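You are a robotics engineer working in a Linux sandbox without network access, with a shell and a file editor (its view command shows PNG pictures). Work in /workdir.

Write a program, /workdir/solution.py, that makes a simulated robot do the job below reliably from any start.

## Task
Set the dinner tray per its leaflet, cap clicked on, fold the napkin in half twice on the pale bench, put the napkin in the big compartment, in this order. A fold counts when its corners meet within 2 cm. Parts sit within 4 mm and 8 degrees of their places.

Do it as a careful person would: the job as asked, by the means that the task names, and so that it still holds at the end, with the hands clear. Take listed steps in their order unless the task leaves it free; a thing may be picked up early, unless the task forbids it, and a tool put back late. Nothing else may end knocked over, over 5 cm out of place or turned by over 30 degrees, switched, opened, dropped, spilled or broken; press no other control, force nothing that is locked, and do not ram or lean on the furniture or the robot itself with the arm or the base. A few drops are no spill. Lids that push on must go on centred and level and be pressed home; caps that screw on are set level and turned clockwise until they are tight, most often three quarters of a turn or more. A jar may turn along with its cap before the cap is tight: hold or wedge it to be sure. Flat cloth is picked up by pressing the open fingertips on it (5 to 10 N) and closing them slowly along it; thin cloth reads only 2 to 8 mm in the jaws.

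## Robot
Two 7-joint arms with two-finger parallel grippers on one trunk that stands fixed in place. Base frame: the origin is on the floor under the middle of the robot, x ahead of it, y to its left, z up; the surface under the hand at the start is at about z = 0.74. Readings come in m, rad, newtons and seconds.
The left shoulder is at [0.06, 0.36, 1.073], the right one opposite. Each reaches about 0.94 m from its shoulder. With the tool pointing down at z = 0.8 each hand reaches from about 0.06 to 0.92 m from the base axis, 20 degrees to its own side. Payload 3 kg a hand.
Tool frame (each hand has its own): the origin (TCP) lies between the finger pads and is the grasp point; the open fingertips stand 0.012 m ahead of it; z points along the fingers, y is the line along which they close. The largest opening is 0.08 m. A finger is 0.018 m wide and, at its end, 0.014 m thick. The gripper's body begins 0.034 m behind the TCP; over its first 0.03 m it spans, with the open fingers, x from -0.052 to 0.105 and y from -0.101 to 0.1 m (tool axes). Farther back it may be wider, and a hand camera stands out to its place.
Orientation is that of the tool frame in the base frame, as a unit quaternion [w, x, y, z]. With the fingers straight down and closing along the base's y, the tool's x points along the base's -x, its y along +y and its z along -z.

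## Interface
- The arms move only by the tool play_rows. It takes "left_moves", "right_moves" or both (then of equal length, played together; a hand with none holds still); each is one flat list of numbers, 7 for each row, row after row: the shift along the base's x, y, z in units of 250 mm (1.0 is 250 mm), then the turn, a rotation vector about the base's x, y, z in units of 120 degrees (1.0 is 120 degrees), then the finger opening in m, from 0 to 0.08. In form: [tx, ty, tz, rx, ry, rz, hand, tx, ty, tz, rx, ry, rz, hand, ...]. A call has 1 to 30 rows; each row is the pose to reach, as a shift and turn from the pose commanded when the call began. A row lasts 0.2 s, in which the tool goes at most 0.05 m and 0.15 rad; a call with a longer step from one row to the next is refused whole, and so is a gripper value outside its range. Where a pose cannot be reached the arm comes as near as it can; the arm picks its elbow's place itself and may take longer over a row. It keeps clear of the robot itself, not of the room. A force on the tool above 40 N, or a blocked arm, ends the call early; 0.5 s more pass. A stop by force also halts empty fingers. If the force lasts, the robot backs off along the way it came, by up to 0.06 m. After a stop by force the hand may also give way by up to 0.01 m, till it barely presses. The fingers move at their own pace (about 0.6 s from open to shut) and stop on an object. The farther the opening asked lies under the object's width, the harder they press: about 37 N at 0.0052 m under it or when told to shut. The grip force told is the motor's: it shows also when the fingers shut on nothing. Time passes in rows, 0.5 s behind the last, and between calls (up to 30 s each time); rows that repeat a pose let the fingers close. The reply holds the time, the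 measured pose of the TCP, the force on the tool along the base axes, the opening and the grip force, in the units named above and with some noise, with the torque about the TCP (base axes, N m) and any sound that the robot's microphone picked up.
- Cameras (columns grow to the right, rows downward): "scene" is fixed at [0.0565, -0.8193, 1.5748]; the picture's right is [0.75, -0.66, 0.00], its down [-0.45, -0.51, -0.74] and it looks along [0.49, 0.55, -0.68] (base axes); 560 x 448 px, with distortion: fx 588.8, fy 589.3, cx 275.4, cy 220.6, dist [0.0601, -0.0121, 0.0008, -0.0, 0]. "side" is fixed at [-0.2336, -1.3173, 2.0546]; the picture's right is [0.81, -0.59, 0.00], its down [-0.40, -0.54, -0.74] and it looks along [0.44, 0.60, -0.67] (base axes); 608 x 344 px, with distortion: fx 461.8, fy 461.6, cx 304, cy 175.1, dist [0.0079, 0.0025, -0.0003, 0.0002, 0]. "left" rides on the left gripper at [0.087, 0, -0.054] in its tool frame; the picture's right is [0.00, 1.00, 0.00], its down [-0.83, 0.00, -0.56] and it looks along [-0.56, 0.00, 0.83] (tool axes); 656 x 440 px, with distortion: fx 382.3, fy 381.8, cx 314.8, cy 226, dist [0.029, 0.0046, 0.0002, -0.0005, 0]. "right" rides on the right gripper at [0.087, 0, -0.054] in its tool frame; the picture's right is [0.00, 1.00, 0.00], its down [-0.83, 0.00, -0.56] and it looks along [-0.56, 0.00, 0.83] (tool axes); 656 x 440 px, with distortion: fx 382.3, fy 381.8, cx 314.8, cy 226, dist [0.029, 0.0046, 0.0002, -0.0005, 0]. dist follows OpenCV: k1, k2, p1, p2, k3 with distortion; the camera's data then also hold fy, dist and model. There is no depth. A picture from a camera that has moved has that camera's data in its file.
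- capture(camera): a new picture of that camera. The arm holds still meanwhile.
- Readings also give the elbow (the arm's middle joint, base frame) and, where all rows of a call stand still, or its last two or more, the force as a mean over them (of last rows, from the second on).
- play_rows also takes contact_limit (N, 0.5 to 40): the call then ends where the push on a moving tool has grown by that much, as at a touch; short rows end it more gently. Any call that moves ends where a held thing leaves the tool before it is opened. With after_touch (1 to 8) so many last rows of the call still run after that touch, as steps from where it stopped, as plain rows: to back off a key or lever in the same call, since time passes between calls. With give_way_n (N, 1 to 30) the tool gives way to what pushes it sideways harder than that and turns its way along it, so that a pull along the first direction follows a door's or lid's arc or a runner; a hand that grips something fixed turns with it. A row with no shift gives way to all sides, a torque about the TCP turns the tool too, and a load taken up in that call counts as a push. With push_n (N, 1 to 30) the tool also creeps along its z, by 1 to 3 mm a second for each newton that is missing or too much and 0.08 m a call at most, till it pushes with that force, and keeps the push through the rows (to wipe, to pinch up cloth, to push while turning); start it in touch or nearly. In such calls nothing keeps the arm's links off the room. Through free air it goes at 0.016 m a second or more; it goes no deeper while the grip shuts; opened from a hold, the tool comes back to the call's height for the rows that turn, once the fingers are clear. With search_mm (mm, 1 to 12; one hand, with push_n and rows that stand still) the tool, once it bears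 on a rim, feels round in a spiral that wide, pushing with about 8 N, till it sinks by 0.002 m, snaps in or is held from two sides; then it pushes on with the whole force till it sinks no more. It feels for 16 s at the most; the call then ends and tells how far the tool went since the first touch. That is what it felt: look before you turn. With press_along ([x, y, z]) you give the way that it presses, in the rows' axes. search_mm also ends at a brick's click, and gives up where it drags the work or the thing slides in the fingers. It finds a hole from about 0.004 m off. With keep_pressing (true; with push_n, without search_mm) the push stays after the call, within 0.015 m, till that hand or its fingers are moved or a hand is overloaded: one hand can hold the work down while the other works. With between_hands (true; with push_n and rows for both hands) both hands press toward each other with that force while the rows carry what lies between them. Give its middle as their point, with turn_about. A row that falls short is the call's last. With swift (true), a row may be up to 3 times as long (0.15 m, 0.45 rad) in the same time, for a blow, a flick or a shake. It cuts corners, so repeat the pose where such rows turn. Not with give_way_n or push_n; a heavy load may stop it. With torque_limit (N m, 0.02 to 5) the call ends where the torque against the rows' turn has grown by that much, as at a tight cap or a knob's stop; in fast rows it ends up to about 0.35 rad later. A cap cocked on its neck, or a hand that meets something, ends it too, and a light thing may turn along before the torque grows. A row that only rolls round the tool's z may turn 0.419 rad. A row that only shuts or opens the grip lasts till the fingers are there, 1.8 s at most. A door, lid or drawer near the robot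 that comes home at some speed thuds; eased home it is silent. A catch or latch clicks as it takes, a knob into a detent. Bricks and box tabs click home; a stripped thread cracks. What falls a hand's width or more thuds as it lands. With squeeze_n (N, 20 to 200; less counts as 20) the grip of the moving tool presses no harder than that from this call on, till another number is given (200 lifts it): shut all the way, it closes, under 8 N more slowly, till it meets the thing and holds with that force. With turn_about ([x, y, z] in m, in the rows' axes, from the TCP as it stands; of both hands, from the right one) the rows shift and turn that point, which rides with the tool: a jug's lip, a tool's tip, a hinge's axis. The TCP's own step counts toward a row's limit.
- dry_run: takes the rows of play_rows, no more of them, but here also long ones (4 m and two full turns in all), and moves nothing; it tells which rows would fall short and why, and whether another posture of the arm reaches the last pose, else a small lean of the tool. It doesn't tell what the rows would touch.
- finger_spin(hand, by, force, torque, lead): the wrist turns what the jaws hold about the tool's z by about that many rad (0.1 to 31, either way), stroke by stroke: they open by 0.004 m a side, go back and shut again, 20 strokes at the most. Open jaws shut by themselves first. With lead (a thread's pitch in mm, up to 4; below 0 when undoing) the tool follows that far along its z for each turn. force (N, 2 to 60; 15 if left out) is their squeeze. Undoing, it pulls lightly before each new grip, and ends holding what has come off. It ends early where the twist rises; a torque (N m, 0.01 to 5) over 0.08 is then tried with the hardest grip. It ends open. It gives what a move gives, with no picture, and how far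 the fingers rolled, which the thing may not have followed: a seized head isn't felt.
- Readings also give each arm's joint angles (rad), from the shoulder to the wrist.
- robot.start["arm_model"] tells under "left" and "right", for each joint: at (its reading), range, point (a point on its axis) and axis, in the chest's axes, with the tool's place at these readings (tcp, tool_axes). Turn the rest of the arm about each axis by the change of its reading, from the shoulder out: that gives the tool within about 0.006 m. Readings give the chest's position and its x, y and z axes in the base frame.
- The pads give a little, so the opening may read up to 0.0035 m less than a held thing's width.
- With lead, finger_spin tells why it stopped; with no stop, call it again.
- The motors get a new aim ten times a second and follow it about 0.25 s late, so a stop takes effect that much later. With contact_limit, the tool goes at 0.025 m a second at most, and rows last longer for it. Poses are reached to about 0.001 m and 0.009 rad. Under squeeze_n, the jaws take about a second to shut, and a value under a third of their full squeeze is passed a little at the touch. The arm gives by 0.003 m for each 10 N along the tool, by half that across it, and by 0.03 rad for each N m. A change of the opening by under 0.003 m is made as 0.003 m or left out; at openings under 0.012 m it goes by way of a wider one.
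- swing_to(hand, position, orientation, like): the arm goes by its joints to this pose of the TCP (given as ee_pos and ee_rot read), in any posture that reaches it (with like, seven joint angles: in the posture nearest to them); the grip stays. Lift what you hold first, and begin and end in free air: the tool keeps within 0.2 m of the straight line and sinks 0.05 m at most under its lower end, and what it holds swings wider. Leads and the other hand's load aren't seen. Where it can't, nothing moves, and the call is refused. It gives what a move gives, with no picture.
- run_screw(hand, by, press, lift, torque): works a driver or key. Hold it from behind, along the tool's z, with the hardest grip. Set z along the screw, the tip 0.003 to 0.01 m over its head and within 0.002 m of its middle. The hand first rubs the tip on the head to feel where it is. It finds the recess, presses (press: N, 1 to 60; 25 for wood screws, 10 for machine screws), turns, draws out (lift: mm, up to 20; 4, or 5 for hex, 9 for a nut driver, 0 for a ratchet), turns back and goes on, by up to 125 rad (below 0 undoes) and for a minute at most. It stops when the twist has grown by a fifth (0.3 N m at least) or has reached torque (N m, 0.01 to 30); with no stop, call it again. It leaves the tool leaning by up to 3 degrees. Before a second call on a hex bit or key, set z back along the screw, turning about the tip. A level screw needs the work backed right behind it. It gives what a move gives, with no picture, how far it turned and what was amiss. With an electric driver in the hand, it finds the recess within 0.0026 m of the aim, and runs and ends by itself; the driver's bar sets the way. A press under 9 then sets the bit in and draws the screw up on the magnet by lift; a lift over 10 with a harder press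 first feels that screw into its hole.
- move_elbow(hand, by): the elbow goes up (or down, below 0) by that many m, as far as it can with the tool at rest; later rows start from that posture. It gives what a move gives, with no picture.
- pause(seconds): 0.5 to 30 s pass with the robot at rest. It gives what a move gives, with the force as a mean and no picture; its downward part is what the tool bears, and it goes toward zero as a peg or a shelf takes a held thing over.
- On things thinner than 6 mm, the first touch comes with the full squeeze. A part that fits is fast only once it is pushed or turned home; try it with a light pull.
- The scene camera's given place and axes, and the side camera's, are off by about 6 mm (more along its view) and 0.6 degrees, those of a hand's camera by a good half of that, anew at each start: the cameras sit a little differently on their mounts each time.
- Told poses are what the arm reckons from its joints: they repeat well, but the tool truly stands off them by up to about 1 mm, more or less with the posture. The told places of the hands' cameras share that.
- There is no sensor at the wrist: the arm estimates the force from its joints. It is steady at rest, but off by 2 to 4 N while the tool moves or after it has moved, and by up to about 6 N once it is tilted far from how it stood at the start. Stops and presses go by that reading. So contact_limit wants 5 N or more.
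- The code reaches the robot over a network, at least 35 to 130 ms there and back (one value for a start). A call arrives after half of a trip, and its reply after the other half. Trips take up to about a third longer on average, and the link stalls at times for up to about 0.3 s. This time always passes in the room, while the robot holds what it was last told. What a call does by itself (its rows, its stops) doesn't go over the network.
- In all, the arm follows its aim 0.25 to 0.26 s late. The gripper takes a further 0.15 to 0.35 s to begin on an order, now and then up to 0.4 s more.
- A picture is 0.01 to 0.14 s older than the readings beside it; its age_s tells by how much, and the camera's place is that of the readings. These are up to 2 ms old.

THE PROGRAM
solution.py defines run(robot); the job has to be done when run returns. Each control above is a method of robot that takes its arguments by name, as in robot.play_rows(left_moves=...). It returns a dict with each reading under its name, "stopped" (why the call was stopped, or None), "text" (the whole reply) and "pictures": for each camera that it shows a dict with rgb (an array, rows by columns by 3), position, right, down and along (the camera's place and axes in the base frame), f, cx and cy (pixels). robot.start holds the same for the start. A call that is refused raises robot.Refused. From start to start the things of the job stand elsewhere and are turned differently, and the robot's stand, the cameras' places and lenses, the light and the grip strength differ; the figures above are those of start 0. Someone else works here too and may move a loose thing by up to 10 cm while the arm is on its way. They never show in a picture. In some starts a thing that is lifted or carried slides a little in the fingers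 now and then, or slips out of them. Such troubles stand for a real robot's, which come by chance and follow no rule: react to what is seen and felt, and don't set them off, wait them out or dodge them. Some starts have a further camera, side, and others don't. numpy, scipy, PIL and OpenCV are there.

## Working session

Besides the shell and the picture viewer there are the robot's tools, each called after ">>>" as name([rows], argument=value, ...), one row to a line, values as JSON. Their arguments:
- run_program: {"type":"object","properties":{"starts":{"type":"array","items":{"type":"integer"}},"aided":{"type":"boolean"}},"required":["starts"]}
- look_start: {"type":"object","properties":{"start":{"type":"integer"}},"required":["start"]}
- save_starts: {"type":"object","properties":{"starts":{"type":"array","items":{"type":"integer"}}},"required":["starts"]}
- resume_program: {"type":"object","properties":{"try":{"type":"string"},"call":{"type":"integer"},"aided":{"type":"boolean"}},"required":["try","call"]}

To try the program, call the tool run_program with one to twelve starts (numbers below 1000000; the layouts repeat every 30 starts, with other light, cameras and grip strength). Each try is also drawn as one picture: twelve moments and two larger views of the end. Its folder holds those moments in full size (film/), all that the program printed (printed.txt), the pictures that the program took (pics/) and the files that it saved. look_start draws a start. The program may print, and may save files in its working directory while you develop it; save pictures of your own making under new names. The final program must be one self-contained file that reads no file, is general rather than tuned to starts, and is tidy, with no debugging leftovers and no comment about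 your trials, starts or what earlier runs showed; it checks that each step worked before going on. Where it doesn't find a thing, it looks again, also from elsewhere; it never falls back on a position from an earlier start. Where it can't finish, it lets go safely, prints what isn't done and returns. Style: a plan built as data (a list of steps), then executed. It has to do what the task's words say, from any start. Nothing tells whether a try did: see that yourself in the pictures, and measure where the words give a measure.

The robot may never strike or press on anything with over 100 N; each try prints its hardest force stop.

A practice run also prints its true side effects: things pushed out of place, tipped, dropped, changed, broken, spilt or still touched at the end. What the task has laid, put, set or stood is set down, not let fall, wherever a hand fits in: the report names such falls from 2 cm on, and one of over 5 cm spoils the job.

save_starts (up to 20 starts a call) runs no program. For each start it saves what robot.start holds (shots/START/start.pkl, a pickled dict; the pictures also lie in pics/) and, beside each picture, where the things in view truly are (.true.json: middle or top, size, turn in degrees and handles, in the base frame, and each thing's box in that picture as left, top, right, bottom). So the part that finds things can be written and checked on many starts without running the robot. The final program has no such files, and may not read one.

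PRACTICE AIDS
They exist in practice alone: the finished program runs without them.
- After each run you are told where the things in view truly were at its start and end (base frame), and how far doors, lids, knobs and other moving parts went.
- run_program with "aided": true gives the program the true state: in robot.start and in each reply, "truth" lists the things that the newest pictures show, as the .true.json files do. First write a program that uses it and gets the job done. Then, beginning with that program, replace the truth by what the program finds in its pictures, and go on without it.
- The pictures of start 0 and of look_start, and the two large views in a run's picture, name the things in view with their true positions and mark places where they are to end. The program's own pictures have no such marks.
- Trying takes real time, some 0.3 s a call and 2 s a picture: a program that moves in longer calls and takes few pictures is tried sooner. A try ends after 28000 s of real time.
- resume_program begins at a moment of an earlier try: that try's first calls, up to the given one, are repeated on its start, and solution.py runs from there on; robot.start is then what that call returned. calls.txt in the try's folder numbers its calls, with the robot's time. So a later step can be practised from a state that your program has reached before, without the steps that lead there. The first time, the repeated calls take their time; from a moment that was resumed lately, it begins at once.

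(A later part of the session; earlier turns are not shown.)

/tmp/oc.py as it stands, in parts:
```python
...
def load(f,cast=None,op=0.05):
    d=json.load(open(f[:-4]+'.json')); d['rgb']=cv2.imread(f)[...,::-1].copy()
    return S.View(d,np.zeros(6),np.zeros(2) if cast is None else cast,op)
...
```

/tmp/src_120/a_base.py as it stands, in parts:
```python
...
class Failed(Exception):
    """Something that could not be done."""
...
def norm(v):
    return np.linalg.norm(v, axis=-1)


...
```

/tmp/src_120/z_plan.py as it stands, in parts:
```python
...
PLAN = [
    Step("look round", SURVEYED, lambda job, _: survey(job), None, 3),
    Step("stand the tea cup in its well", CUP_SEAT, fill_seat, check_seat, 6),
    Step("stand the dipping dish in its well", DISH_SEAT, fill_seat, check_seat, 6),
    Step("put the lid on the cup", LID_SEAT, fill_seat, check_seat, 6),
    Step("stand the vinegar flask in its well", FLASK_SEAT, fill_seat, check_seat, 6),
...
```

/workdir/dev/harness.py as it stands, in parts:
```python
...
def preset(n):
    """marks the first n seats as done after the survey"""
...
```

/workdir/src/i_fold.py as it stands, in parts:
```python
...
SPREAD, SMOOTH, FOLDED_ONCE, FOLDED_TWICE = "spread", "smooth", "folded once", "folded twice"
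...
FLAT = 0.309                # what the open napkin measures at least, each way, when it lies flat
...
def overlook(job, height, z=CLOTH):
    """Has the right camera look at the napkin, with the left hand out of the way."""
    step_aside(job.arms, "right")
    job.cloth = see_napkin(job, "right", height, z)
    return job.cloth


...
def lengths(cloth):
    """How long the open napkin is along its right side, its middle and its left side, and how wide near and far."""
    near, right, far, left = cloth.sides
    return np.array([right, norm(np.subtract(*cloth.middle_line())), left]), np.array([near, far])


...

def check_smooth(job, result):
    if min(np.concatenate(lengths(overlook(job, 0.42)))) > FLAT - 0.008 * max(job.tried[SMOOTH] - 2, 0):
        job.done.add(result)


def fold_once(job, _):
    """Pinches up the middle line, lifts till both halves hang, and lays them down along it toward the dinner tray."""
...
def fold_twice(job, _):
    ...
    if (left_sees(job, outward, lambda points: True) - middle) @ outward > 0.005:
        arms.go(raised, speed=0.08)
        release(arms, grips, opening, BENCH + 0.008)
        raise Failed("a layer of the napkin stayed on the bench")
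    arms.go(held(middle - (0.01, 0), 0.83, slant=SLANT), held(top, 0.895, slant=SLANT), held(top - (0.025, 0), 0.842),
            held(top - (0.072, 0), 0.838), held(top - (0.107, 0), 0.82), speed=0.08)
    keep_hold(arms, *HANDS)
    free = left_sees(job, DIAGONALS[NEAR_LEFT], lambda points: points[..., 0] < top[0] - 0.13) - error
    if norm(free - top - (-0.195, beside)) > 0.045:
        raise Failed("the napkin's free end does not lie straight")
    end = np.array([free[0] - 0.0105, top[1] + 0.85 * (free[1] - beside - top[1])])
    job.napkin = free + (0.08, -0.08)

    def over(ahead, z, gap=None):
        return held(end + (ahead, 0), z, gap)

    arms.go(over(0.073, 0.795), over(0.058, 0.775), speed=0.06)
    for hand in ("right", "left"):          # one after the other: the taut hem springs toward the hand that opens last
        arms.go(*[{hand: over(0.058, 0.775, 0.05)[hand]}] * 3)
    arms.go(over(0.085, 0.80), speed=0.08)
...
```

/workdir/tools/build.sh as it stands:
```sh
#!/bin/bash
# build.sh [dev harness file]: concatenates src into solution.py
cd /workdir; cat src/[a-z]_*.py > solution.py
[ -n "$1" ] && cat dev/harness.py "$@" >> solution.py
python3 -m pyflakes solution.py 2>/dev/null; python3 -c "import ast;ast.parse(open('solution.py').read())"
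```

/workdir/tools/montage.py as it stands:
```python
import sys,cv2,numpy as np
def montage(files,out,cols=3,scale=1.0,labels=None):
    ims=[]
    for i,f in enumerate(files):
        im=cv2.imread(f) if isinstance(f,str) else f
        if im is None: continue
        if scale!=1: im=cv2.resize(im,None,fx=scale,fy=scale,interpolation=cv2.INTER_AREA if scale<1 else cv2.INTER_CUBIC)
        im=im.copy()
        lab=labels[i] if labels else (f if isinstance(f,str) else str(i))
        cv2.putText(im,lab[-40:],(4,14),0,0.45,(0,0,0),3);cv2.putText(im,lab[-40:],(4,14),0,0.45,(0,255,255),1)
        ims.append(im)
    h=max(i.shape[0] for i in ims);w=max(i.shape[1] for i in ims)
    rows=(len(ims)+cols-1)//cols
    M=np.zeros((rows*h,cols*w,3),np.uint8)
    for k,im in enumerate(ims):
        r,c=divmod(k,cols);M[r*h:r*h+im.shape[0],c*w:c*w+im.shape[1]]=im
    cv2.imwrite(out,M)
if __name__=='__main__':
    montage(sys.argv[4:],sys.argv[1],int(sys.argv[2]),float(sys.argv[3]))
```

```bash
cd /workdir; cat tools/f2.py; python3 tools/f2.py 119 2>&1 | cut -c1-260; cat tools/stowd.py; python3 tools/stowd.py 119 2>&1 | cut -c1-220
```

```text
import sys,re,glob,ast,numpy as np
f=lambda v:'('+' '.join('%3d'%a for a in np.round(v))+')'
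N=lambda l:np.array(ast.literal_eval(l[l.index('[['):l.index(']]')+2]))
S=[]
for pre in sys.argv[1:]:
  for d in sorted(glob.glob(f'/workdir/runs/{pre}_*')):
    L=open(d+'/log.txt').read().split('\n'); s=[i for i,l in enumerate(L) if l.startswith('STEP') and ' fold_twice call' in l]
    if not s: continue
    V=([l for l in L if l.startswith('V ')]or[''])[0][4:].replace(' ','').replace("'",'')
    T={};H=None;step='';seen=[];first=None
    for l in L[s[-1]:]:
        m=re.search(r'l\[\d+\] (\[.*?\])',l)
        if m: H=np.array(ast.literal_eval(m[1]))*1000
        if l.startswith('STEP'): step=l.split(' call')[0].split()[-1]
        if l.startswith('C left sees'): seen.append(np.array([float(v) for v in l[l.index('[')+1:-1].split()])*1000)
        if l.startswith('N ') and '[[' in l and 'no truth' not in l:
            tag=l.split()[1] if not l.startswith('N [[') else step
            T.setdefault(tag,[]).append((N(l),H))
    C0,H0=T['fold_twice'][0]; g=lambda t,i=-1:T[t][i]
    Cf,Hf=T['fold_twice'][2]; Hr=g('released')[1] if 'released' in T else Hf; E=g('check_fold_twice')[0]
    out=[d[-3:],V.ljust(20),len(s),'yaw%3d'%round(np.degrees(np.arctan2(*(C0[3]-C0[0])[1::-1]))),'sw']
    out+=['%3d'%(g(t)[0][0,1]-C0[0,1]) for t in('top','freeR','chased') if t in T]
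    out+=['ferr',f(seen[2]-seen[0]+C0[3,:2]-Cf[0,:2]),'mv%3d'%(Hr[1]-Hf[1])]
    if 'chased' in T: out+=['c0-h',f((g('chased')[0][0]-Hr)[:2]),'c3-h y',*['%3d'%(c[3,1]-Hr[1]) for c,_ in T['chased']+T.get('released',[])]]
    out+=['rel',f((g('released')[0][3]-g('released')[0][0])[:2])] if 'released' in T else []
    out+=['F2',f(E[3]-E[0])]
    print(*out)
    if 'check_stowed' in T:
        Z=g('check_stowed')[0]; P=g('check_pressed')[0]
        S.append([d[-3:],V.ljust(20),'c3-c0',f(P[3]-P[0]),*[f((g(t)[0][3]-g(t)[0][0]-P[3]+P[0])[:2]) if t in T else '    -    ' for t in('stowup','stow0','stow1','stow2','stow4','check_stowed')],'c1',f(Z[1]-Z[0]),'c3',f(Z[3]-Z[0]),'END',round(max(np.linalg.norm(a-b) for a in Z for b in Z),1)])
for s in S: print(*s)
180 (0.012,left,0.05)    1 yaw  1 sw   6   6   6 ferr ( -3   0) mv  5 c0-h (-48  14) c3-h y  15  10  14 rel (  8   1) F2 (  4  -2  11)
181 (0.016,right,0.05)   1 yaw  0 sw  10  10   9 ferr (  0  -3) mv  8 c0-h (-49  18) c3-h y  17  18  26 rel ( 10   9) F2 (  9  10  12)
183 (0.008,right,0.05)   1 yaw  1 sw  14  14  14 ferr (  1  -4) mv 11 c0-h (-53  20) c3-h y   1   1  14 rel ( 12  -4) F2 (  8   1   0)
184 (0.016,left,0.05)    1 yaw  0 sw   0   0  -1 ferr ( -6  -7) mv  2 c0-h (-44  14) c3-h y  12   3   8 rel (  2  -7) F2 ( -1  -5  11)
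185 (0.008,left,0.065)   1 yaw  0 sw  15  15  15 ferr ( -5  -6) mv 10 c0-h (-45  22) c3-h y  11   7   9 rel (  0 -13) F2 (  0 -12   3)
186 (0.008,left,0.05)    1 yaw  0 sw  14  14  14 ferr (  0  -2) mv 14 c0-h (-50  17) c3-h y  15   8  10 rel ( 10  -4) F2 (  7  -4  13)
187 (0.012,left,0.065)   1 yaw  0 sw   6   6   5 ferr ( -4  -2) mv  6 c0-h (-45  13) c3-h y  14   5  14 rel (  6   1) F2 (  1   2   5)
188 (0.016,left,0.065)   1 yaw  0 sw  16  16  16 ferr ( -7  -4) mv 12 c0-h (-42  19) c3-h y  15   7  10 rel ( 62  -9) F2 ( -1   3   9)
189 (0.016,right,0.065)  1 yaw  0 sw  14  13  13 ferr (-11  -1) mv 13 c0-h (-38  17) c3-h y  15  15  25 rel (  0   9) F2 ( -2   8   6)
191 (0.012,right,0.065)  1 yaw  1 sw  13  13  13 ferr ( -2   0) mv 12 c0-h (-49  16) c3-h y  16  16  25 rel ( 24   9) F2 ( 15  16   5)
193 (0.008,right,0.065)  1 yaw  0 sw  16  16  16 ferr ( -2  -4) mv 14 c0-h (-48  18) c3-h y  14  14  23 rel ( 10   6) F2 (  6   7  10)
227 (0.012,right,0.05)   1 yaw  0 sw  17  17  17 ferr ( -5  -3) mv 15 c0-h (-46  19) c3-h y  16  16  25 rel ( 14   6) F2 (  6  10   3)
180 (0.012,left,0.05)    c3-c0 (  2  -2   8) (  1  -5) ( -1  -5) ( -7  -6) ( -6  -4) ( -3 -11) ( -3 -10) c1 (  5  -4   0) c3 ( -1 -12   8) END 16.1
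181 (0.016,right,0.05)   c3-c0 (  7  10   9) (  2  -1) (  3  -2) (  4  -3) (  5  -5) ( -1   0) ( -4   1) c1 (  5  -5  -1) c3 (  3  11   2) END 16.4
183 (0.008,right,0.05)   c3-c0 (  9   3  -1) ( -2   0) ( -1  -1) ( -6  -8) ( -9  -8) ( -6 -11) ( -6 -10) c1 (  9  -3   0) c3 (  3  -7   1) END 16.0
184 (0.016,left,0.05)    c3-c0 ( -2  -5   9) ( -1  -2) ( -2  -1) ( -2   1) ( -2   2) (  1  -2) (  1  -2) c1 (  8  -2  -1) c3 ( -1  -7   9) END 14.7
185 (0.008,left,0.065)   c3-c0 (  1 -13   2) (  1   1) ( -1   1) ( -1   0) ( -2   0) (  1   0) (  1   0) c1 (  4  -4  -1) c3 (  2 -13   0) END 18.8
186 (0.008,left,0.05)    c3-c0 (  6  -4  11) (  0   0) ( -1  -1) ( -2   0) ( -2  -1) (  1   1) (  0   1) c1 (  6  -4   0) c3 (  6  -3  11) END 16.4
187 (0.012,left,0.065)   c3-c0 (  1   1   4) (  0  -2) (  0  -2) ( -1  -5) ( -1  -8) (  0  -8) (  0  -9) c1 (  8  -4  -1) c3 (  1  -8   6) END 12.9
188 (0.016,left,0.065)   c3-c0 ( -1   3   9) (  1   0) (  0   0) (  1   3) (  1   0) (  0   0) ( -1  -1) c1 (  4  -6  -1) c3 ( -2   2   9) END 14.1
189 (0.016,right,0.065)  c3-c0 ( -3   9   5) (  1  -2) (  2  -2) (  2   0) (  2  -2) (  0  -2) (  0  -2) c1 (  4  -6   0) c3 ( -3   7   7) END 16.3
191 (0.012,right,0.065)  c3-c0 ( 14  15   4) (  1   0) (  2  -1) (  3  -6) (  1  -5) ( -1  -2) ( -1  -2) c1 (  3  -5   0) c3 ( 13  13   5) END 21.7
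193 (0.008,right,0.065)  c3-c0 (  4   8   6) (  1  -1) (  1  -1) (  0  -1) (  0  -4) ( -4  -3) ( -1  -3) c1 (  6  -4   0) c3 (  3   5  11) END 14.5
227 (0.012,right,0.05)   c3-c0 (  4  10   0) (  0   0) (  2  -1) (  5  -2) ( 10  -7) ( -1   0) ( -1   0) c1 (  7  -7  -4) c3 (  3  10   0) END 17.9
import sys,re,glob,ast,numpy as np
A=[]
for pre in sys.argv[1:]:
  for d in sorted(glob.glob(f'/workdir/runs/{pre}_*')):
    try: L=open(d+'/log.txt').read().split('\n')
    except: continue
    s=[i for i,l in enumerate(L) if l.startswith('STEP') and ' stow call' in l]
    if not s: continue
    N=lambda l:np.array(ast.literal_eval(l[l.index('[['):l.index(']]')+2]))
    b=[N(l) for l in L[:s[0]] if l.startswith('N [[')][-1]; a=[N(l) for l in L[s[0]:] if l.startswith('N [[')]
    if not a: continue
    a=a[0]; o=[float(m[1]) for l in L[s[0]:] if (m:=re.search(r'r\[\d+\].*?o=([\d.]+)',l))]
    o=[v for v in o if v<.02]
    f=lambda v:'(%3d %3d %2d)'%tuple(np.round(v))
    cs=[l for l in L[:s[0]] if l.startswith('C overlook')][-1]; ce=[l for l in L[s[0]:] if l.startswith('C overlook')][0]
    cs,ce=N(cs),N(ce); yaw=lambda c:np.degrees(np.arctan2(*(c[2]-c[1]+c[3]-c[0])[::-1]))
    print(d.split('/')[-1].replace('start','s'),'before c1',f(b[1]-b[0]),'c3',f(b[3]-b[0]),'| d c1',f(a[1]-a[0]-b[1]+b[0]),'c2',f(a[2]-a[0]-b[2]+b[0]),'c3',f(a[3]-a[0]-b[3]+b[0]),'yaw %3.0f %3.0f'%(yaw(cs),yaw(ce)),'c0',b[0,:2],a[0,:2],'o',o[:4])
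119_s180 before c1 (  4  -7  0) c3 (  2  -2  8) | d c1 (  1   3  0) c2 ( -3  -8  0) c3 ( -3 -10  0) yaw   0  -3 c0 [477 -90] [ 502 -445] o [0.0083, 0.0067, 0.0066, 0.0042]
119_s181 before c1 (  6  -8 -1) c3 (  7  10  9) | d c1 ( -1   3  0) c2 ( -4   6 -8) c3 ( -4   1 -7) yaw  -7   1 c0 [470 -75] [ 484 -470] o [0.0069, 0.0035, 0.0032, 0.0032]
119_s183 before c1 (  6  -7 -1) c3 (  9   3 -1) | d c1 (  3   4  1) c2 ( -5  -8  0) c3 ( -6 -10  2) yaw  -5  -2 c0 [478 -57] [ 494 -450] o [0.0034, 0.0034, 0.0034, 0.0034]
119_s184 before c1 (  5  -6  0) c3 ( -2  -5  9) | d c1 (  3   4 -1) c2 (  1  -1 -1) c3 (  1  -2  0) yaw   1   1 c0 [474 -93] [ 493 -452] o [0.0079, 0.0062, 0.0059, 0.0059]
119_s185 before c1 (  2  -9 -1) c3 (  1 -13  2) | d c1 (  2   5  0) c2 (  0  -1 -3) c3 (  1   0 -2) yaw  -1   0 c0 [481 -78] [ 492 -448] o [0.0071, 0.0061, 0.006, 0.006]
119_s186 before c1 (  5  -8  0) c3 (  6  -4 11) | d c1 (  1   4  0) c2 (  0   4  0) c3 (  0   1  0) yaw   1   1 c0 [475 -80] [ 490 -444] o [0.0072, 0.0034, 0.0034, 0.0034]
119_s187 before c1 (  6  -7 -2) c3 (  1   1  4) | d c1 (  2   3  1) c2 (  2  -7  0) c3 (  0  -9  2) yaw  -1   1 c0 [473 -89] [ 489 -451] o [0.0074, 0.0026, 0.0026, 0.0026]
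119_s188 before c1 (  3  -8 -1) c3 ( -1   3  9) | d c1 (  1   2  0) c2 (  0  -1  0) c3 ( -1  -1  0) yaw  -6   0 c0 [481 -60] [ 489 -458] o [0.0042, 0.0042, 0.0042, 0.0042]
119_s189 before c1 (  4 -10 -1) c3 ( -3   9  5) | d c1 (  0   4  1) c2 ( -1   0  0) c3 (  0  -2  2) yaw  -4  -3 c0 [474 -66] [ 493 -457] o [0.0044, 0.0044, 0.0044, 0.0044]
119_s191 before c1 (  2  -9  0) c3 ( 14  15  4) | d c1 (  1   4  0) c2 ( -3   1  0) c3 ( -1  -2  1) yaw  -6  -6 c0 [482 -58] [ 492 -465] o [0.0089, 0.005, 0.005, 0.005]
119_s193 before c1 (  4 -10  0) c3 (  4   8  6) | d c1 (  2   6  0) c2 ( -2  -1  4) c3 ( -1  -3  5) yaw  -6   3 c0 [472 -62] [ 482 -465] o [0.0083, 0.007, 0.007, 0.007]
119_s227 before c1 (  7 -10 -3) c3 (  4  10  0) | d c1 (  0   3 -1) c2 ( -2   2 -1) c3 ( -1   0  0) yaw  -5   0 c0 [420 -82] [ 484 -468] o [0.0064, 0.0052, 0.0052, 0.0052]
```

```bash
cd /workdir; cat > /tmp/sim.py <<'E'
import pickle,numpy as np,itertools
D=pickle.load(open('/tmp/oc.pkl','rb'))
def run(f,shift):
    g=[]
    for s,d in D.items():
        m=np.array([(d['free'][0]-d['cam'][0])*1000+103,(d['free'][1]-d['strip'][3][1])*1000])
        C=d['C']*1000; C[2:,:2]+=np.add((3.5,2.0) if s<324 else (0,0),shift)+f(m)-m*(1,0.85)
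        g.append(max(np.linalg.norm(a-b) for a,b in itertools.combinations(C,2)))
    g=np.array(g); return round(g.mean(),1),np.sort(g)[::-1][:7].round(1)
print('old',run(lambda m:m*(1,.85),(0,0)))
for sh in ((0,0),(0,1),(0,2),(-1,1),(1,1)):
    print(sh,'half',*run(lambda m:m-np.clip(m/2,-6,6),sh),' .6',*run(lambda m:m-np.clip(m*.6,-7,7),sh))
E
python3 /tmp/sim.py; cat dev/t2.py | cut -c1-220; grep -n "def survey" -A28 src/f_job.py
```

```text
old (np.float64(14.8), array([22.7, 19.7, 19. , 18.7, 16.6, 16.2, 15.5]))
(0, 0) half 14.3 [22.2 19.3 19.1 16.1 15.8 15.6 15.5]  .6 14.3 [23.1 19.1 18.6 16.3 16.  15.8 15.7]
(0, 1) half 14.2 [21.2 20.  19.9 16.8 16.7 14.9 14.9]  .6 14.2 [22.2 20.  19.2 16.8 16.4 15.5 14.9]
(0, 2) half 14.2 [20.9 20.5 20.3 17.6 17.5 15.4 15.1]  .6 14.2 [21.2 20.9 19.8 17.7 17.  15.3 14.8]
(-1, 1) half 14.3 [21.2 20.2 19.3 17.  16.7 15.8 14.9]  .6 14.2 [22.2 20.2 18.6 16.8 16.7 15.7 15.5]
(1, 1) half 14.3 [21.3 20.5 19.8 16.7 16.6 15.4 14.7]  .6 14.3 [22.2 19.7 19.7 16.9 16.1 15.3 15.2]
def note_truth(tag,part,pose,score=None):
    ts=[t for t in SPY[0].truth or [] if part.name in t['name'] and (part is not CUP or 'lid' not in t['name'])]
    if not ts: print('T',tag,part.name,pose,score); return
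    t=min(ts,key=lambda t:norm(pose[:3]-t['centre'])); print('T',tag,part.name,'err',((pose[:3]-t['centre'])*1000).round(1),'tilt',round(pose[3],1),t['tilt'],'yaw',round(pose[4]),score and round(score,2))
def spy(name,after):
    f=globals()[name]
    def g(*a,**k):
        r=f(*a,**k); after(r,*a,**k); return r
    globals()[name]=g
spy('measure',lambda r,job,part,*a: note_truth('measure',part,r) if r is not None else print('T measure none',part.name))
spy('find_lying',lambda r,*a: print('T   lying',[(p.round(3),round(float(s),2)) for p,s in r]))
spy('find_part',lambda r,view,part,m,tilt: sys._getframe(2).f_code.co_name!='parts_in' and print('T   close',tilt,[(round(p[3]),round(float(s),2)) for p,s in r[:3]]))
spy('parts_in',lambda r,job,view,part,tilt: print('T found',part.name,tilt,[round(float(s),2) for _,s in r]) if tilt and part is not STICK or not r or r[-1][1]<.6 else 0)
spy('survey',lambda r,job: print('T survey',job.tray,job.prep,job.leaflet,job.edge,job.mount['right']))
def nap():
    t=[t for t in SPY[0].truth or [] if t['name']=='napkin']
    return (np.array(t[0]['own_corners']),t[0]) if t else (None,None)
def nap_line():
    C,t=nap()
    if C is None: return 'no truth'
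    d=lambda i,j: round(1000*norm(C[i]-C[j]))
    return f"{(C*1000).round().astype(int).tolist()} open {t['lies_open']} d01 {d(0,1)} d23 {d(2,3)} d03 {d(0,3)} d12 {d(1,2)} d02 {d(0,2)} d13 {d(1,3)}".replace(', ',',')
_ci=Cloth.__init__
def _cloth(self,*a,**k):
    _ci(self,*a,**k)
    print('C',sys._getframe(2).f_code.co_name,self.whole,f'{self.area/NAPKIN**2:.3f}',(self.corners*1000).round().astype(int).tolist(),[round(1000*v) for v in self.sides]); print('N',nap_line())
Cloth.__init__=_cloth
spy('pinch',lambda r,arms,grips,*a,**k: print('P',[(h,arms.opening(h),arms.state[h+'_grasp_force']) for h in grips]))
spy('left_sees',lambda r,*a: print('C left sees',r))
_attempt=attempt
def attempt(job,action,step):
    print('STEP',step.what,action.__name__,'call',SPY[0].n); ok=_attempt(job,action,step)
    if action is check_seat: print('T offsets',{s.part.name:(o*1000).round(1).tolist() for s,o in job.offsets.items()},job.tray)
    return ok
run=harness(run)
125:def survey(job):
126-    """Finds the trays, the bench's edge and the leaflet, and how the right camera sits on its mount."""
127-    job.arms.travel(left=PARKED["left"])
128-    views = [find_dinner_tray(job)]
129-    for yaw, z in ((-60, 0.94), (30, 0.94), (120, 0.94), (120, 0.86), (30, 0.86), (-60, 0.86)):
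130-        job.arms.go({"right": (at(placed((-0.03, 0), job.tray), z), down(yaw))})
131-        views.append(job.look("right"))
132-    tray, mount, traced = fit_tray(views, job.tray, np.zeros(6), 1)
133-    if traced < 0.55:
134-        raise Failed("the dinner tray did not keep still")
135-    job.tray, job.mount["right"] = tray, mount
136-    job.leaflet = job.edge = None
137-    for y in (-0.2, -0.3, -0.1):
138-        if job.leaflet is None:
139-            job.leaflet = find_leaflet(job.look("right", looking_at((0.72, y), 0.40, 0, 8)))
140-        if job.edge is None:
141-            job.edge = find_bench_edge(job.look("right", looking_at((0.44, y), 0.30, 0, 34)), y)
142-    if job.leaflet is None or job.edge is None:
143-        raise Failed("the leaflet or the bench's edge is not to be seen")
144-    rough, view = search_tray(job, ((0.47, 0.08), (0.50, -0.12), (0.58, 0.1)), prep_colour, PREP_SIZE, 0.36, 15)
145-    job.prep = fit_prep_tray(view, rough)
146-    note_parts(job, view)
147-    job.done.add(SURVEYED)
148-
149-
```

```bash
cd /workdir; cat > /tmp/sj.py <<'E'
import pickle,cv2,numpy as np,sys
sys.path.insert(0,'tools')
from montage import montage
ims=[];lab=[]
for s,t in ((180,'SH'),(183,'SH'),(187,'SH'),(181,''),(184,''),(185,''),(186,''),(188,''),(189,''),(191,''),(193,''),(227,'')):
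    R=pickle.load(open(f'runs/119_start{s}/rec.pkl','rb'))
    x=[r for r in R if r[0]==sys.argv[1]][-1]
    im=cv2.imdecode(x[2]['rgb'],1)[...,::-1]
    ims.append(np.ascontiguousarray(im[40:440,130:650])); lab.append(f'{s} {t}')
montage(ims,'view/m.png',4,0.62,lab)
E
python3 /tmp/sj.py stow0
```

```text
(no output)
```

View /workdir/view/m.png

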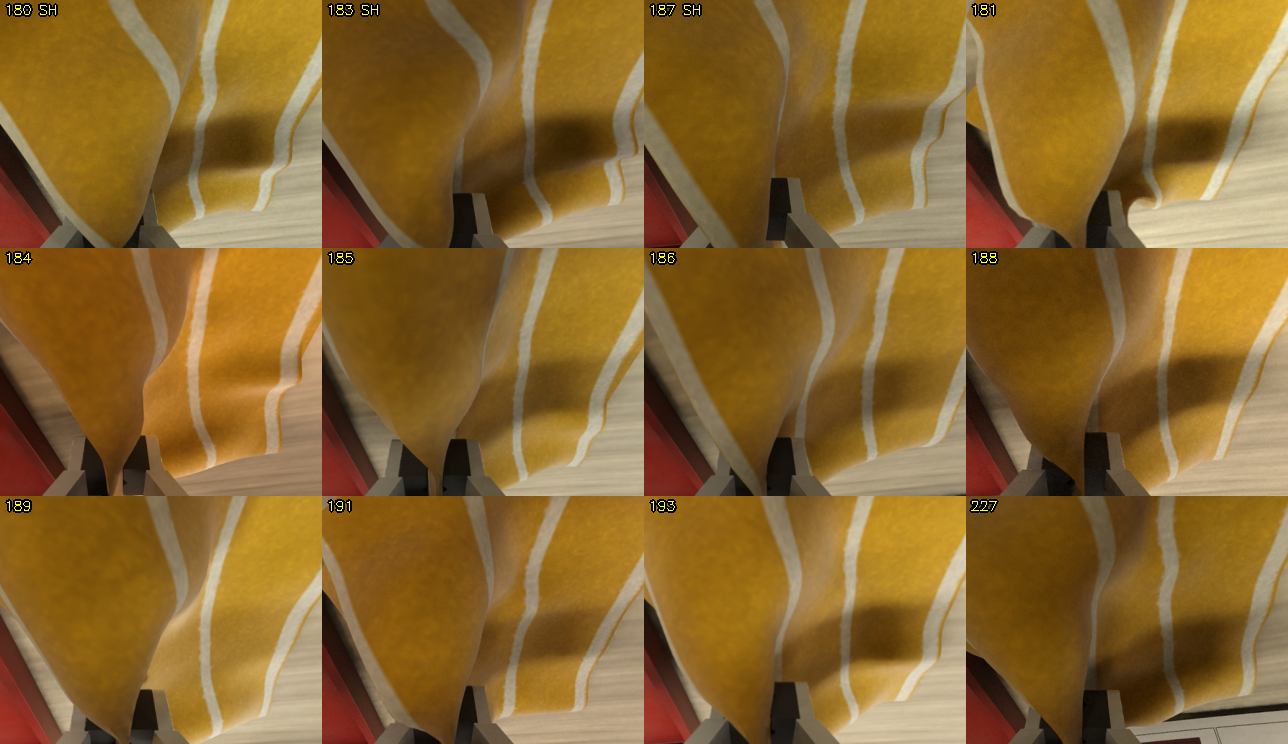

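```bash
cd /workdir; python3 tools/stowd.py 114 115 116 117 119 2>&1 | python3 -c "
import sys,re
for l in sys.stdin:
    m=re.search(r'^(\S+).*\| d c1 \((.*?)\) c2 \((.*?)\) c3 \((.*?)\).* o (\[.*\])',l)
    if m: print(m[1],'c1',m[2][:7],'c3',m[4][:7],[round(v*1000,1) for v in eval(m[5])])
"; grep -n "def stow" -A16 runs/116_start*/solution.py | grep -E "spot =|arms.go\(held|bite" | head -3 | cut -c1-250
```

```text
114_s50 c1  -1   2 c3  -2  -8 [5.8, 4.4, 4.1, 4.1]
115_s122 c1  -2   2 c3  -2  -3 [10.4, 4.9, 3.9, 3.8]
115_s123 c1  -1   1 c3  -1  -5 [5.6, 4.6, 2.7, 2.7]
115_s124 c1   1   1 c3  -2   0 [6.7, 3.8, 3.6, 3.6]
115_s125 c1   1   3 c3  -1   1 [7.1, 5.4, 3.1, 3.1]
115_s126 c1   1   3 c3  -1   1 [7.2, 4.6, 3.4, 3.4]
115_s129 c1   2   6 c3  -1  -1 [7.2, 5.6, 5.6, 5.4]
115_s137 c1   0   4 c3  -1  -2 [12.9, 12.9, 12.9, 12.9]
115_s139 c1   2   4 c3  -2  -5 [5.9, 3.0, 2.9, 2.9]
115_s140 c1   0   2 c3  -2  -2 [3.4, 3.4, 3.4, 3.4]
116_s150 c1   0   2 c3  -1  -9 [6.7, 5.3, 2.6, 2.6]
116_s151 c1   0   6 c3   1  -2 [6.9, 5.7, 3.9, 3.7]
116_s152 c1   1   2 c3  -1  -1 [7.7, 5.5, 3.6, 3.6]
116_s158 c1   0   3 c3   1  -2 [5.6, 4.9, 4.6, 4.5]
116_s160 c1   0   5 c3  -1  -4 [6.8, 6.0, 6.0, 6.0]
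116_s161 c1   3   3 c3  -5 -10 [7.7, 3.1, 3.1, 2.9]
116_s162 c1   0   6 c3   1  -4 [7.6, 6.4, 6.4, 6.4]
116_s163 c1   0   2 c3  -2  -5 [7.1, 3.1, 3.1, 3.1]
116_s165 c1   0   0 c3  -1  -1 [7.0, 5.0, 5.0, 5.0]
116_s167 c1   0   3 c3  -4 -11 [7.0, 2.4, 2.4, 2.4]
116_s182 c1   0   3 c3  -2  -6 [6.4, 6.2, 6.2, 6.0]
116_s192 c1   1   0 c3  -2  -7 [6.7, 5.9, 2.7, 2.7]
117_s153 c1   1   2 c3  -1  -8 [3.2, 3.0, 3.0, 3.0]
117_s154 c1   1   2 c3  -1   0 [4.3, 3.9, 3.6, 3.6]
117_s155 c1   1   1 c3  -5 -10 [5.1, 4.8, 4.5, 4.5]
117_s156 c1  -2  -1 c3  -3  -5 [4.1, 4.0, 4.0, 4.0]
117_s157 c1   9  11 c3   3   1 [7.8, 6.3, 3.3, 3.3]
117_s159 c1   1   3 c3  -3  -4 [8.4, 5.7, 3.7, 3.7]
117_s164 c1   0   1 c3  -1  -4 [8.1, 6.2, 6.0, 3.4]
117_s166 c1   0   3 c3  -1  -3 [6.8, 5.6, 3.0, 3.0]
117_s168 c1   2   5 c3  -2  -7 [8.0, 3.5, 3.2, 3.2]
117_s170 c1   2   6 c3  -2  -7 [5.8, 4.8, 4.0, 4.0]
117_s197 c1   6   9 c3  -3   2 [6.6, 2.8, 2.8, 2.8]
117_s212 c1   1   4 c3   0  -4 [6.5, 3.8, 3.5, 3.5]
119_s180 c1   1   3 c3  -3 -10 [8.3, 6.7, 6.6, 4.2]
119_s181 c1  -1   3 c3  -4   1 [6.9, 3.5, 3.2, 3.2]
119_s183 c1   3   4 c3  -6 -10 [3.4, 3.4, 3.4, 3.4]
119_s184 c1   3   4 c3   1  -2 [7.9, 6.2, 5.9, 5.9]
119_s185 c1   2   5 c3   1   0 [7.1, 6.1, 6.0, 6.0]
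119_s186 c1   1   4 c3   0   1 [7.2, 3.4, 3.4, 3.4]
119_s187 c1   2   3 c3   0  -9 [7.4, 2.6, 2.6, 2.6]
119_s188 c1   1   2 c3  -1  -1 [4.2, 4.2, 4.2, 4.2]
119_s189 c1   0   4 c3   0  -2 [4.4, 4.4, 4.4, 4.4]
119_s191 c1   1   4 c3  -1  -2 [8.9, 5.0, 5.0, 5.0]
119_s193 c1   2   6 c3  -1  -3 [8.3, 7.0, 7.0, 7.0]
119_s227 c1   0   3 c3  -1   0 [6.4, 5.2, 5.2, 5.2]
runs/116_start150/solution.py-1618-    arms, corners, bite = job.arms, job.cloth.corners, STOW_BITE
runs/116_start150/solution.py-1619-    along, opening = unit(corners[FAR_RIGHT] - corners[NEAR_RIGHT]), bite + 0.012
runs/116_start150/solution.py-1621-    spot = corners[FAR_RIGHT] - 0.033 * along + (opening / 2 - bite - 0.002) * outward
```

```bash
cd /workdir; cat >> /tmp/sim.py <<'E'
print()
for gx in (1,.7,.5):
  for gy in (.85,.7,.55):
    for sh in ((0,0),(0,1)):
        print(gx,gy,sh,*run(lambda m:m*(gx,gy),sh))
E
python3 /tmp/sim.py | tail -18; cat runs/121_start334/calls.txt | awk '/capture/{printf "%s:%s ",$1,$2}' | tail -c 330; echo; grep -n "def preset" -A14 dev/harness.py; grep -n "def harness" -A30 dev/harness.py | cut -c1-200
```

```text
1 0.85 (0, 0) 14.8 [22.7 19.7 19.  18.7 16.6 16.2 15.5]
1 0.85 (0, 1) 14.8 [23.3 19.9 19.5 18.9 16.3 16.3 16.2]
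1 0.7 (0, 0) 14.7 [22.5 21.1 18.9 17.1 16.2 16.2 15.7]
1 0.7 (0, 1) 14.6 [22.8 20.2 19.8 17.9 16.5 16.3 16. ]
1 0.55 (0, 0) 14.6 [22.5 22.4 18.8 16.2 15.9 15.9 15.9]
1 0.55 (0, 1) 14.6 [22.5 21.6 19.7 16.8 16.4 16.4 15.8]
0.7 0.85 (0, 0) 14.6 [21.3 19.2 19.1 18.7 16.7 15.5 15.3]
0.7 0.85 (0, 1) 14.5 [21.9 20.1 19.5 18.2 16.2 15.7 15.4]
0.7 0.7 (0, 0) 14.4 [20.8 20.5 19.1 17.1 15.6 15.5 15.3]
0.7 0.7 (0, 1) 14.3 [21.4 20.  19.6 17.9 16.4 15.4 15.2]
0.7 0.55 (0, 0) 14.3 [21.9 20.4 19.  15.8 15.6 15.4 15.3]
0.7 0.55 (0, 1) 14.2 [21.  20.9 19.9 16.6 16.3 15.5 15.1]
0.5 0.85 (0, 0) 14.6 [20.4 19.3 19.1 18.9 17.3 15.6 15.3]
0.5 0.85 (0, 1) 14.5 [21.  20.2 19.9 18.  16.4 16.1 15.2]
0.5 0.7 (0, 0) 14.4 [20.3 19.9 19.2 17.5 16.3 15.5 15.1]
0.5 0.7 (0, 1) 14.3 [20.5 20.1 19.3 18.3 16.4 15.4 15.1]
0.5 0.55 (0, 0) 14.3 [21.7 19.4 19.1 16.1 15.7 15.4 15.4]
0.5 0.55 (0, 1) 14.2 [20.8 20.1 20.  16.8 16.6 14.9 14.9]
6.3 84:249.9 95:278.5 97:287.0 99:291.5 103:301.8 115:331.8 117:339.0 119:343.8 123:354.1 135:381.2 137:383.7 139:388.4 141:394.6 153:420.9 157:426.7 160:432.7 166:449.4 174:465.8 179:475.5 191:509.4 193:511.4 203:537.0 205:539.0 215:566.6 227:595.8 229:597.8 234:606.0 244:632.1 249:640.0 251:642.0 261:668.5 271:694.8 273:696.8 
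26:def preset(n):
27-    """marks the first n seats as done after the survey"""
28-    s0=globals()['survey']
29-    def s(job):
30-        job.tray=None
31-        s0(job)
32-        for st in PLAN[1:1+n]: job.offsets[st.result]=np.zeros(2); job.done.add(st.result); job.loose[st.result.part]=[]
33-    globals()['survey']=s
19:def harness(body):
20-    def run(robot):
21-        quiet(); SPY[0]=Spy(robot)
22-        try: body(SPY[0])
23-        except Exception: print(traceback.format_exc())
24-        finally: pickle.dump(REC,open('rec.pkl','wb'))
25-    return run
26-def preset(n):
27-    """marks the first n seats as done after the survey"""
28-    s0=globals()['survey']
29-    def s(job):
30-        job.tray=None
31-        s0(job)
32-        for st in PLAN[1:1+n]: job.offsets[st.result]=np.zeros(2); job.done.add(st.result); job.loose[st.result.part]=[]
33-    globals()['survey']=s
```

```bash
cd /workdir; python3 - <<'E'
p='src/i_fold.py'; s=open(p).read()
a='''    if norm(free - top - (-0.195, beside)) > 0.045:
        raise Failed("the napkin's free end does not lie straight")
    end = np.array([free[0] - 0.0105, top[1] + 0.85 * (free[1] - beside - top[1])])
'''
b='''    astray = free - top - (-0.21, beside)
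    if norm(astray) > 0.055:
        raise Failed("the napkin's free end does not lie straight")
    end = top - (0.2205, 0) + astray * (0.6, 0.75)      # a corner that curls up seems to stray farther than it does
'''
assert a in s; s=s.replace(a,b)
a='''def check_smooth(job, result):
    if min(np.concatenate(lengths(overlook(job, 0.42)))) > FLAT - 0.008 * max(job.tried[SMOOTH] - 2, 0):
        job.done.add(result)
'''
b='''def check_smooth(job, result):
    """Asks for less from try to try, at last only for a flat middle line: what hangs from it in the fold falls open."""
    (along, across), tried = lengths(overlook(job, 0.42)), job.tried[SMOOTH]
    if (along[1] if tried > 3 else min(*along, *across)) > FLAT - 0.008 * max(tried - 2, 0):
        job.done.add(result)
'''
assert a in s; s=s.replace(a,b)
open(p,'w').write(s)
E
cat > dev/x.py <<'E'
find_bench_edge=lambda *a: 0.296
preset(7)
_s1=survey
def survey(job):
    _s1(job); job.done.add(SPREAD); job.tried[SMOOTH]=3; job.napkin=np.array([0.47,-0.23])
for i,s in enumerate(PLAN):
    if s.result==SMOOTH: PLAN[i]=s._replace(act=lambda job,_:None)
E
tools/build.sh dev/t2.py dev/t3.py dev/x.py
```

```text
(no output)
```

>>> resume_program(try="121_start334", call=273, aided=true)

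```text
start 334: the program ran to its end; ended at 888 s after 81 calls; force stops 0; side effects: none; picture: runs/122_start334/film.png
truly, at the start (base frame, m): tea cup middle [0.45, 0.169, 0.78], turned -92.0 degrees; dipping dish middle [0.447, 0.087, 0.757], turned -92.0 degrees; vinegar flask middle [0.444, 0.012, 0.779], turned -92.0 degrees; tea cup lid middle [0.526, 0.127, 0.758], turned -92.0 degrees; walnut chopstick middle [0.358, 0.093, 0.759], turned -92.0 degrees; walnut chopstick middle [0.392, 0.091, 0.759], turned -92.0 degrees; flask cap middle [0.523, 0.037, 0.754], turned -92.0 degrees; napkin middle [0.672, 0.264, 0.757], its own corners [[0.613, 0.327, 0.741], [0.594, 0.187, 0.741], [0.751, 0.198, 0.741], [0.734, 0.344, 0.741]], 25% lying open; pale bench top [0.696, -0.25, 0.74], turned -90.0 degrees; big compartment top [0.576, -0.525, 0.745], turned -90.0 degrees; bamboo peg middle [0.597, 0.525, 0.791], turned -90.0 degrees; bamboo peg middle [0.553, 0.525, 0.791], turned -90.0 degrees; bamboo peg middle [0.509, 0.525, 0.791], turned -90.0 degrees; dinner tray leaflet middle [0.847, -0.306, 0.873], turned -97.0 degrees; bamboo peg middle [0.465, 0.525, 0.791], turned -90.0 degrees; bamboo peg middle [0.597, 0.57, 0.791], turned -90.0 degrees
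truly, at the end (base frame, m): tea cup middle [0.428, -0.451, 0.781], turned -91.0 degrees; dipping dish middle [0.429, -0.526, 0.758], turned -135.0 degrees; vinegar flask middle [0.429, -0.602, 0.78], turned -91.0 degrees; tea cup lid middle [0.428, -0.451, 0.825], turned -92.0 degrees; walnut chopstick middle [0.367, -0.525, 0.757], turned -89.0 degrees; walnut chopstick middle [0.379, -0.525, 0.757], turned -89.0 degrees; flask cap middle [0.429, -0.602, 0.816], turned -13.0 degrees; napkin middle [0.576, -0.523, 0.75], its own corners [[0.502, -0.436, 0.748], [0.508, -0.44, 0.746], [0.509, -0.446, 0.754], [0.502, -0.444, 0.756]], 27% lying open; pale bench top [0.696, -0.25, 0.74], turned -90.0 degrees; big compartment top [0.576, -0.525, 0.745], turned -90.0 degrees; dinner tray middle [0.521, -0.525, 0.748], turned -90.0 degrees; bamboo peg middle [0.465, 0.525, 0.791], turned -90.0 degrees; bamboo peg middle [0.509, 0.525, 0.791], turned -90.0 degrees; bamboo peg middle [0.465, 0.57, 0.791], turned -90.0 degrees; dinner tray leaflet middle [0.847, -0.306, 0.873], turned -97.0 degrees; bamboo peg middle [0.553, 0.525, 0.791], turned -90.0 degrees
```

```bash
cd /workdir; tools/build.sh; diff solution.py dev/clean_121.py; grep -n -E "open\(|pickle|truth|/workdir" solution.py; awk 'length>125' solution.py | wc -l
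```

```text
1504,1506c1504
<     """Asks for less from try to try, at last only for a flat middle line: what hangs from it in the fold falls open."""
<     (along, across), tried = lengths(overlook(job, 0.42)), job.tried[SMOOTH]
<     if (along[1] if tried > 3 else min(*along, *across)) > FLAT - 0.008 * max(tried - 2, 0):
---
>     if min(np.concatenate(lengths(overlook(job, 0.42)))) > FLAT - 0.008 * max(job.tried[SMOOTH] - 2, 0):
1586,1587c1584
<     astray = free - top - (-0.21, beside)
<     if norm(astray) > 0.055:
---
>     if norm(free - top - (-0.195, beside)) > 0.045:
1589c1586
<     end = top - (0.2205, 0) + astray * (0.6, 0.75)      # a corner that curls up seems to stray farther than it does
---
>     end = np.array([free[0] - 0.0105, top[1] + 0.85 * (free[1] - beside - top[1])])
0
```

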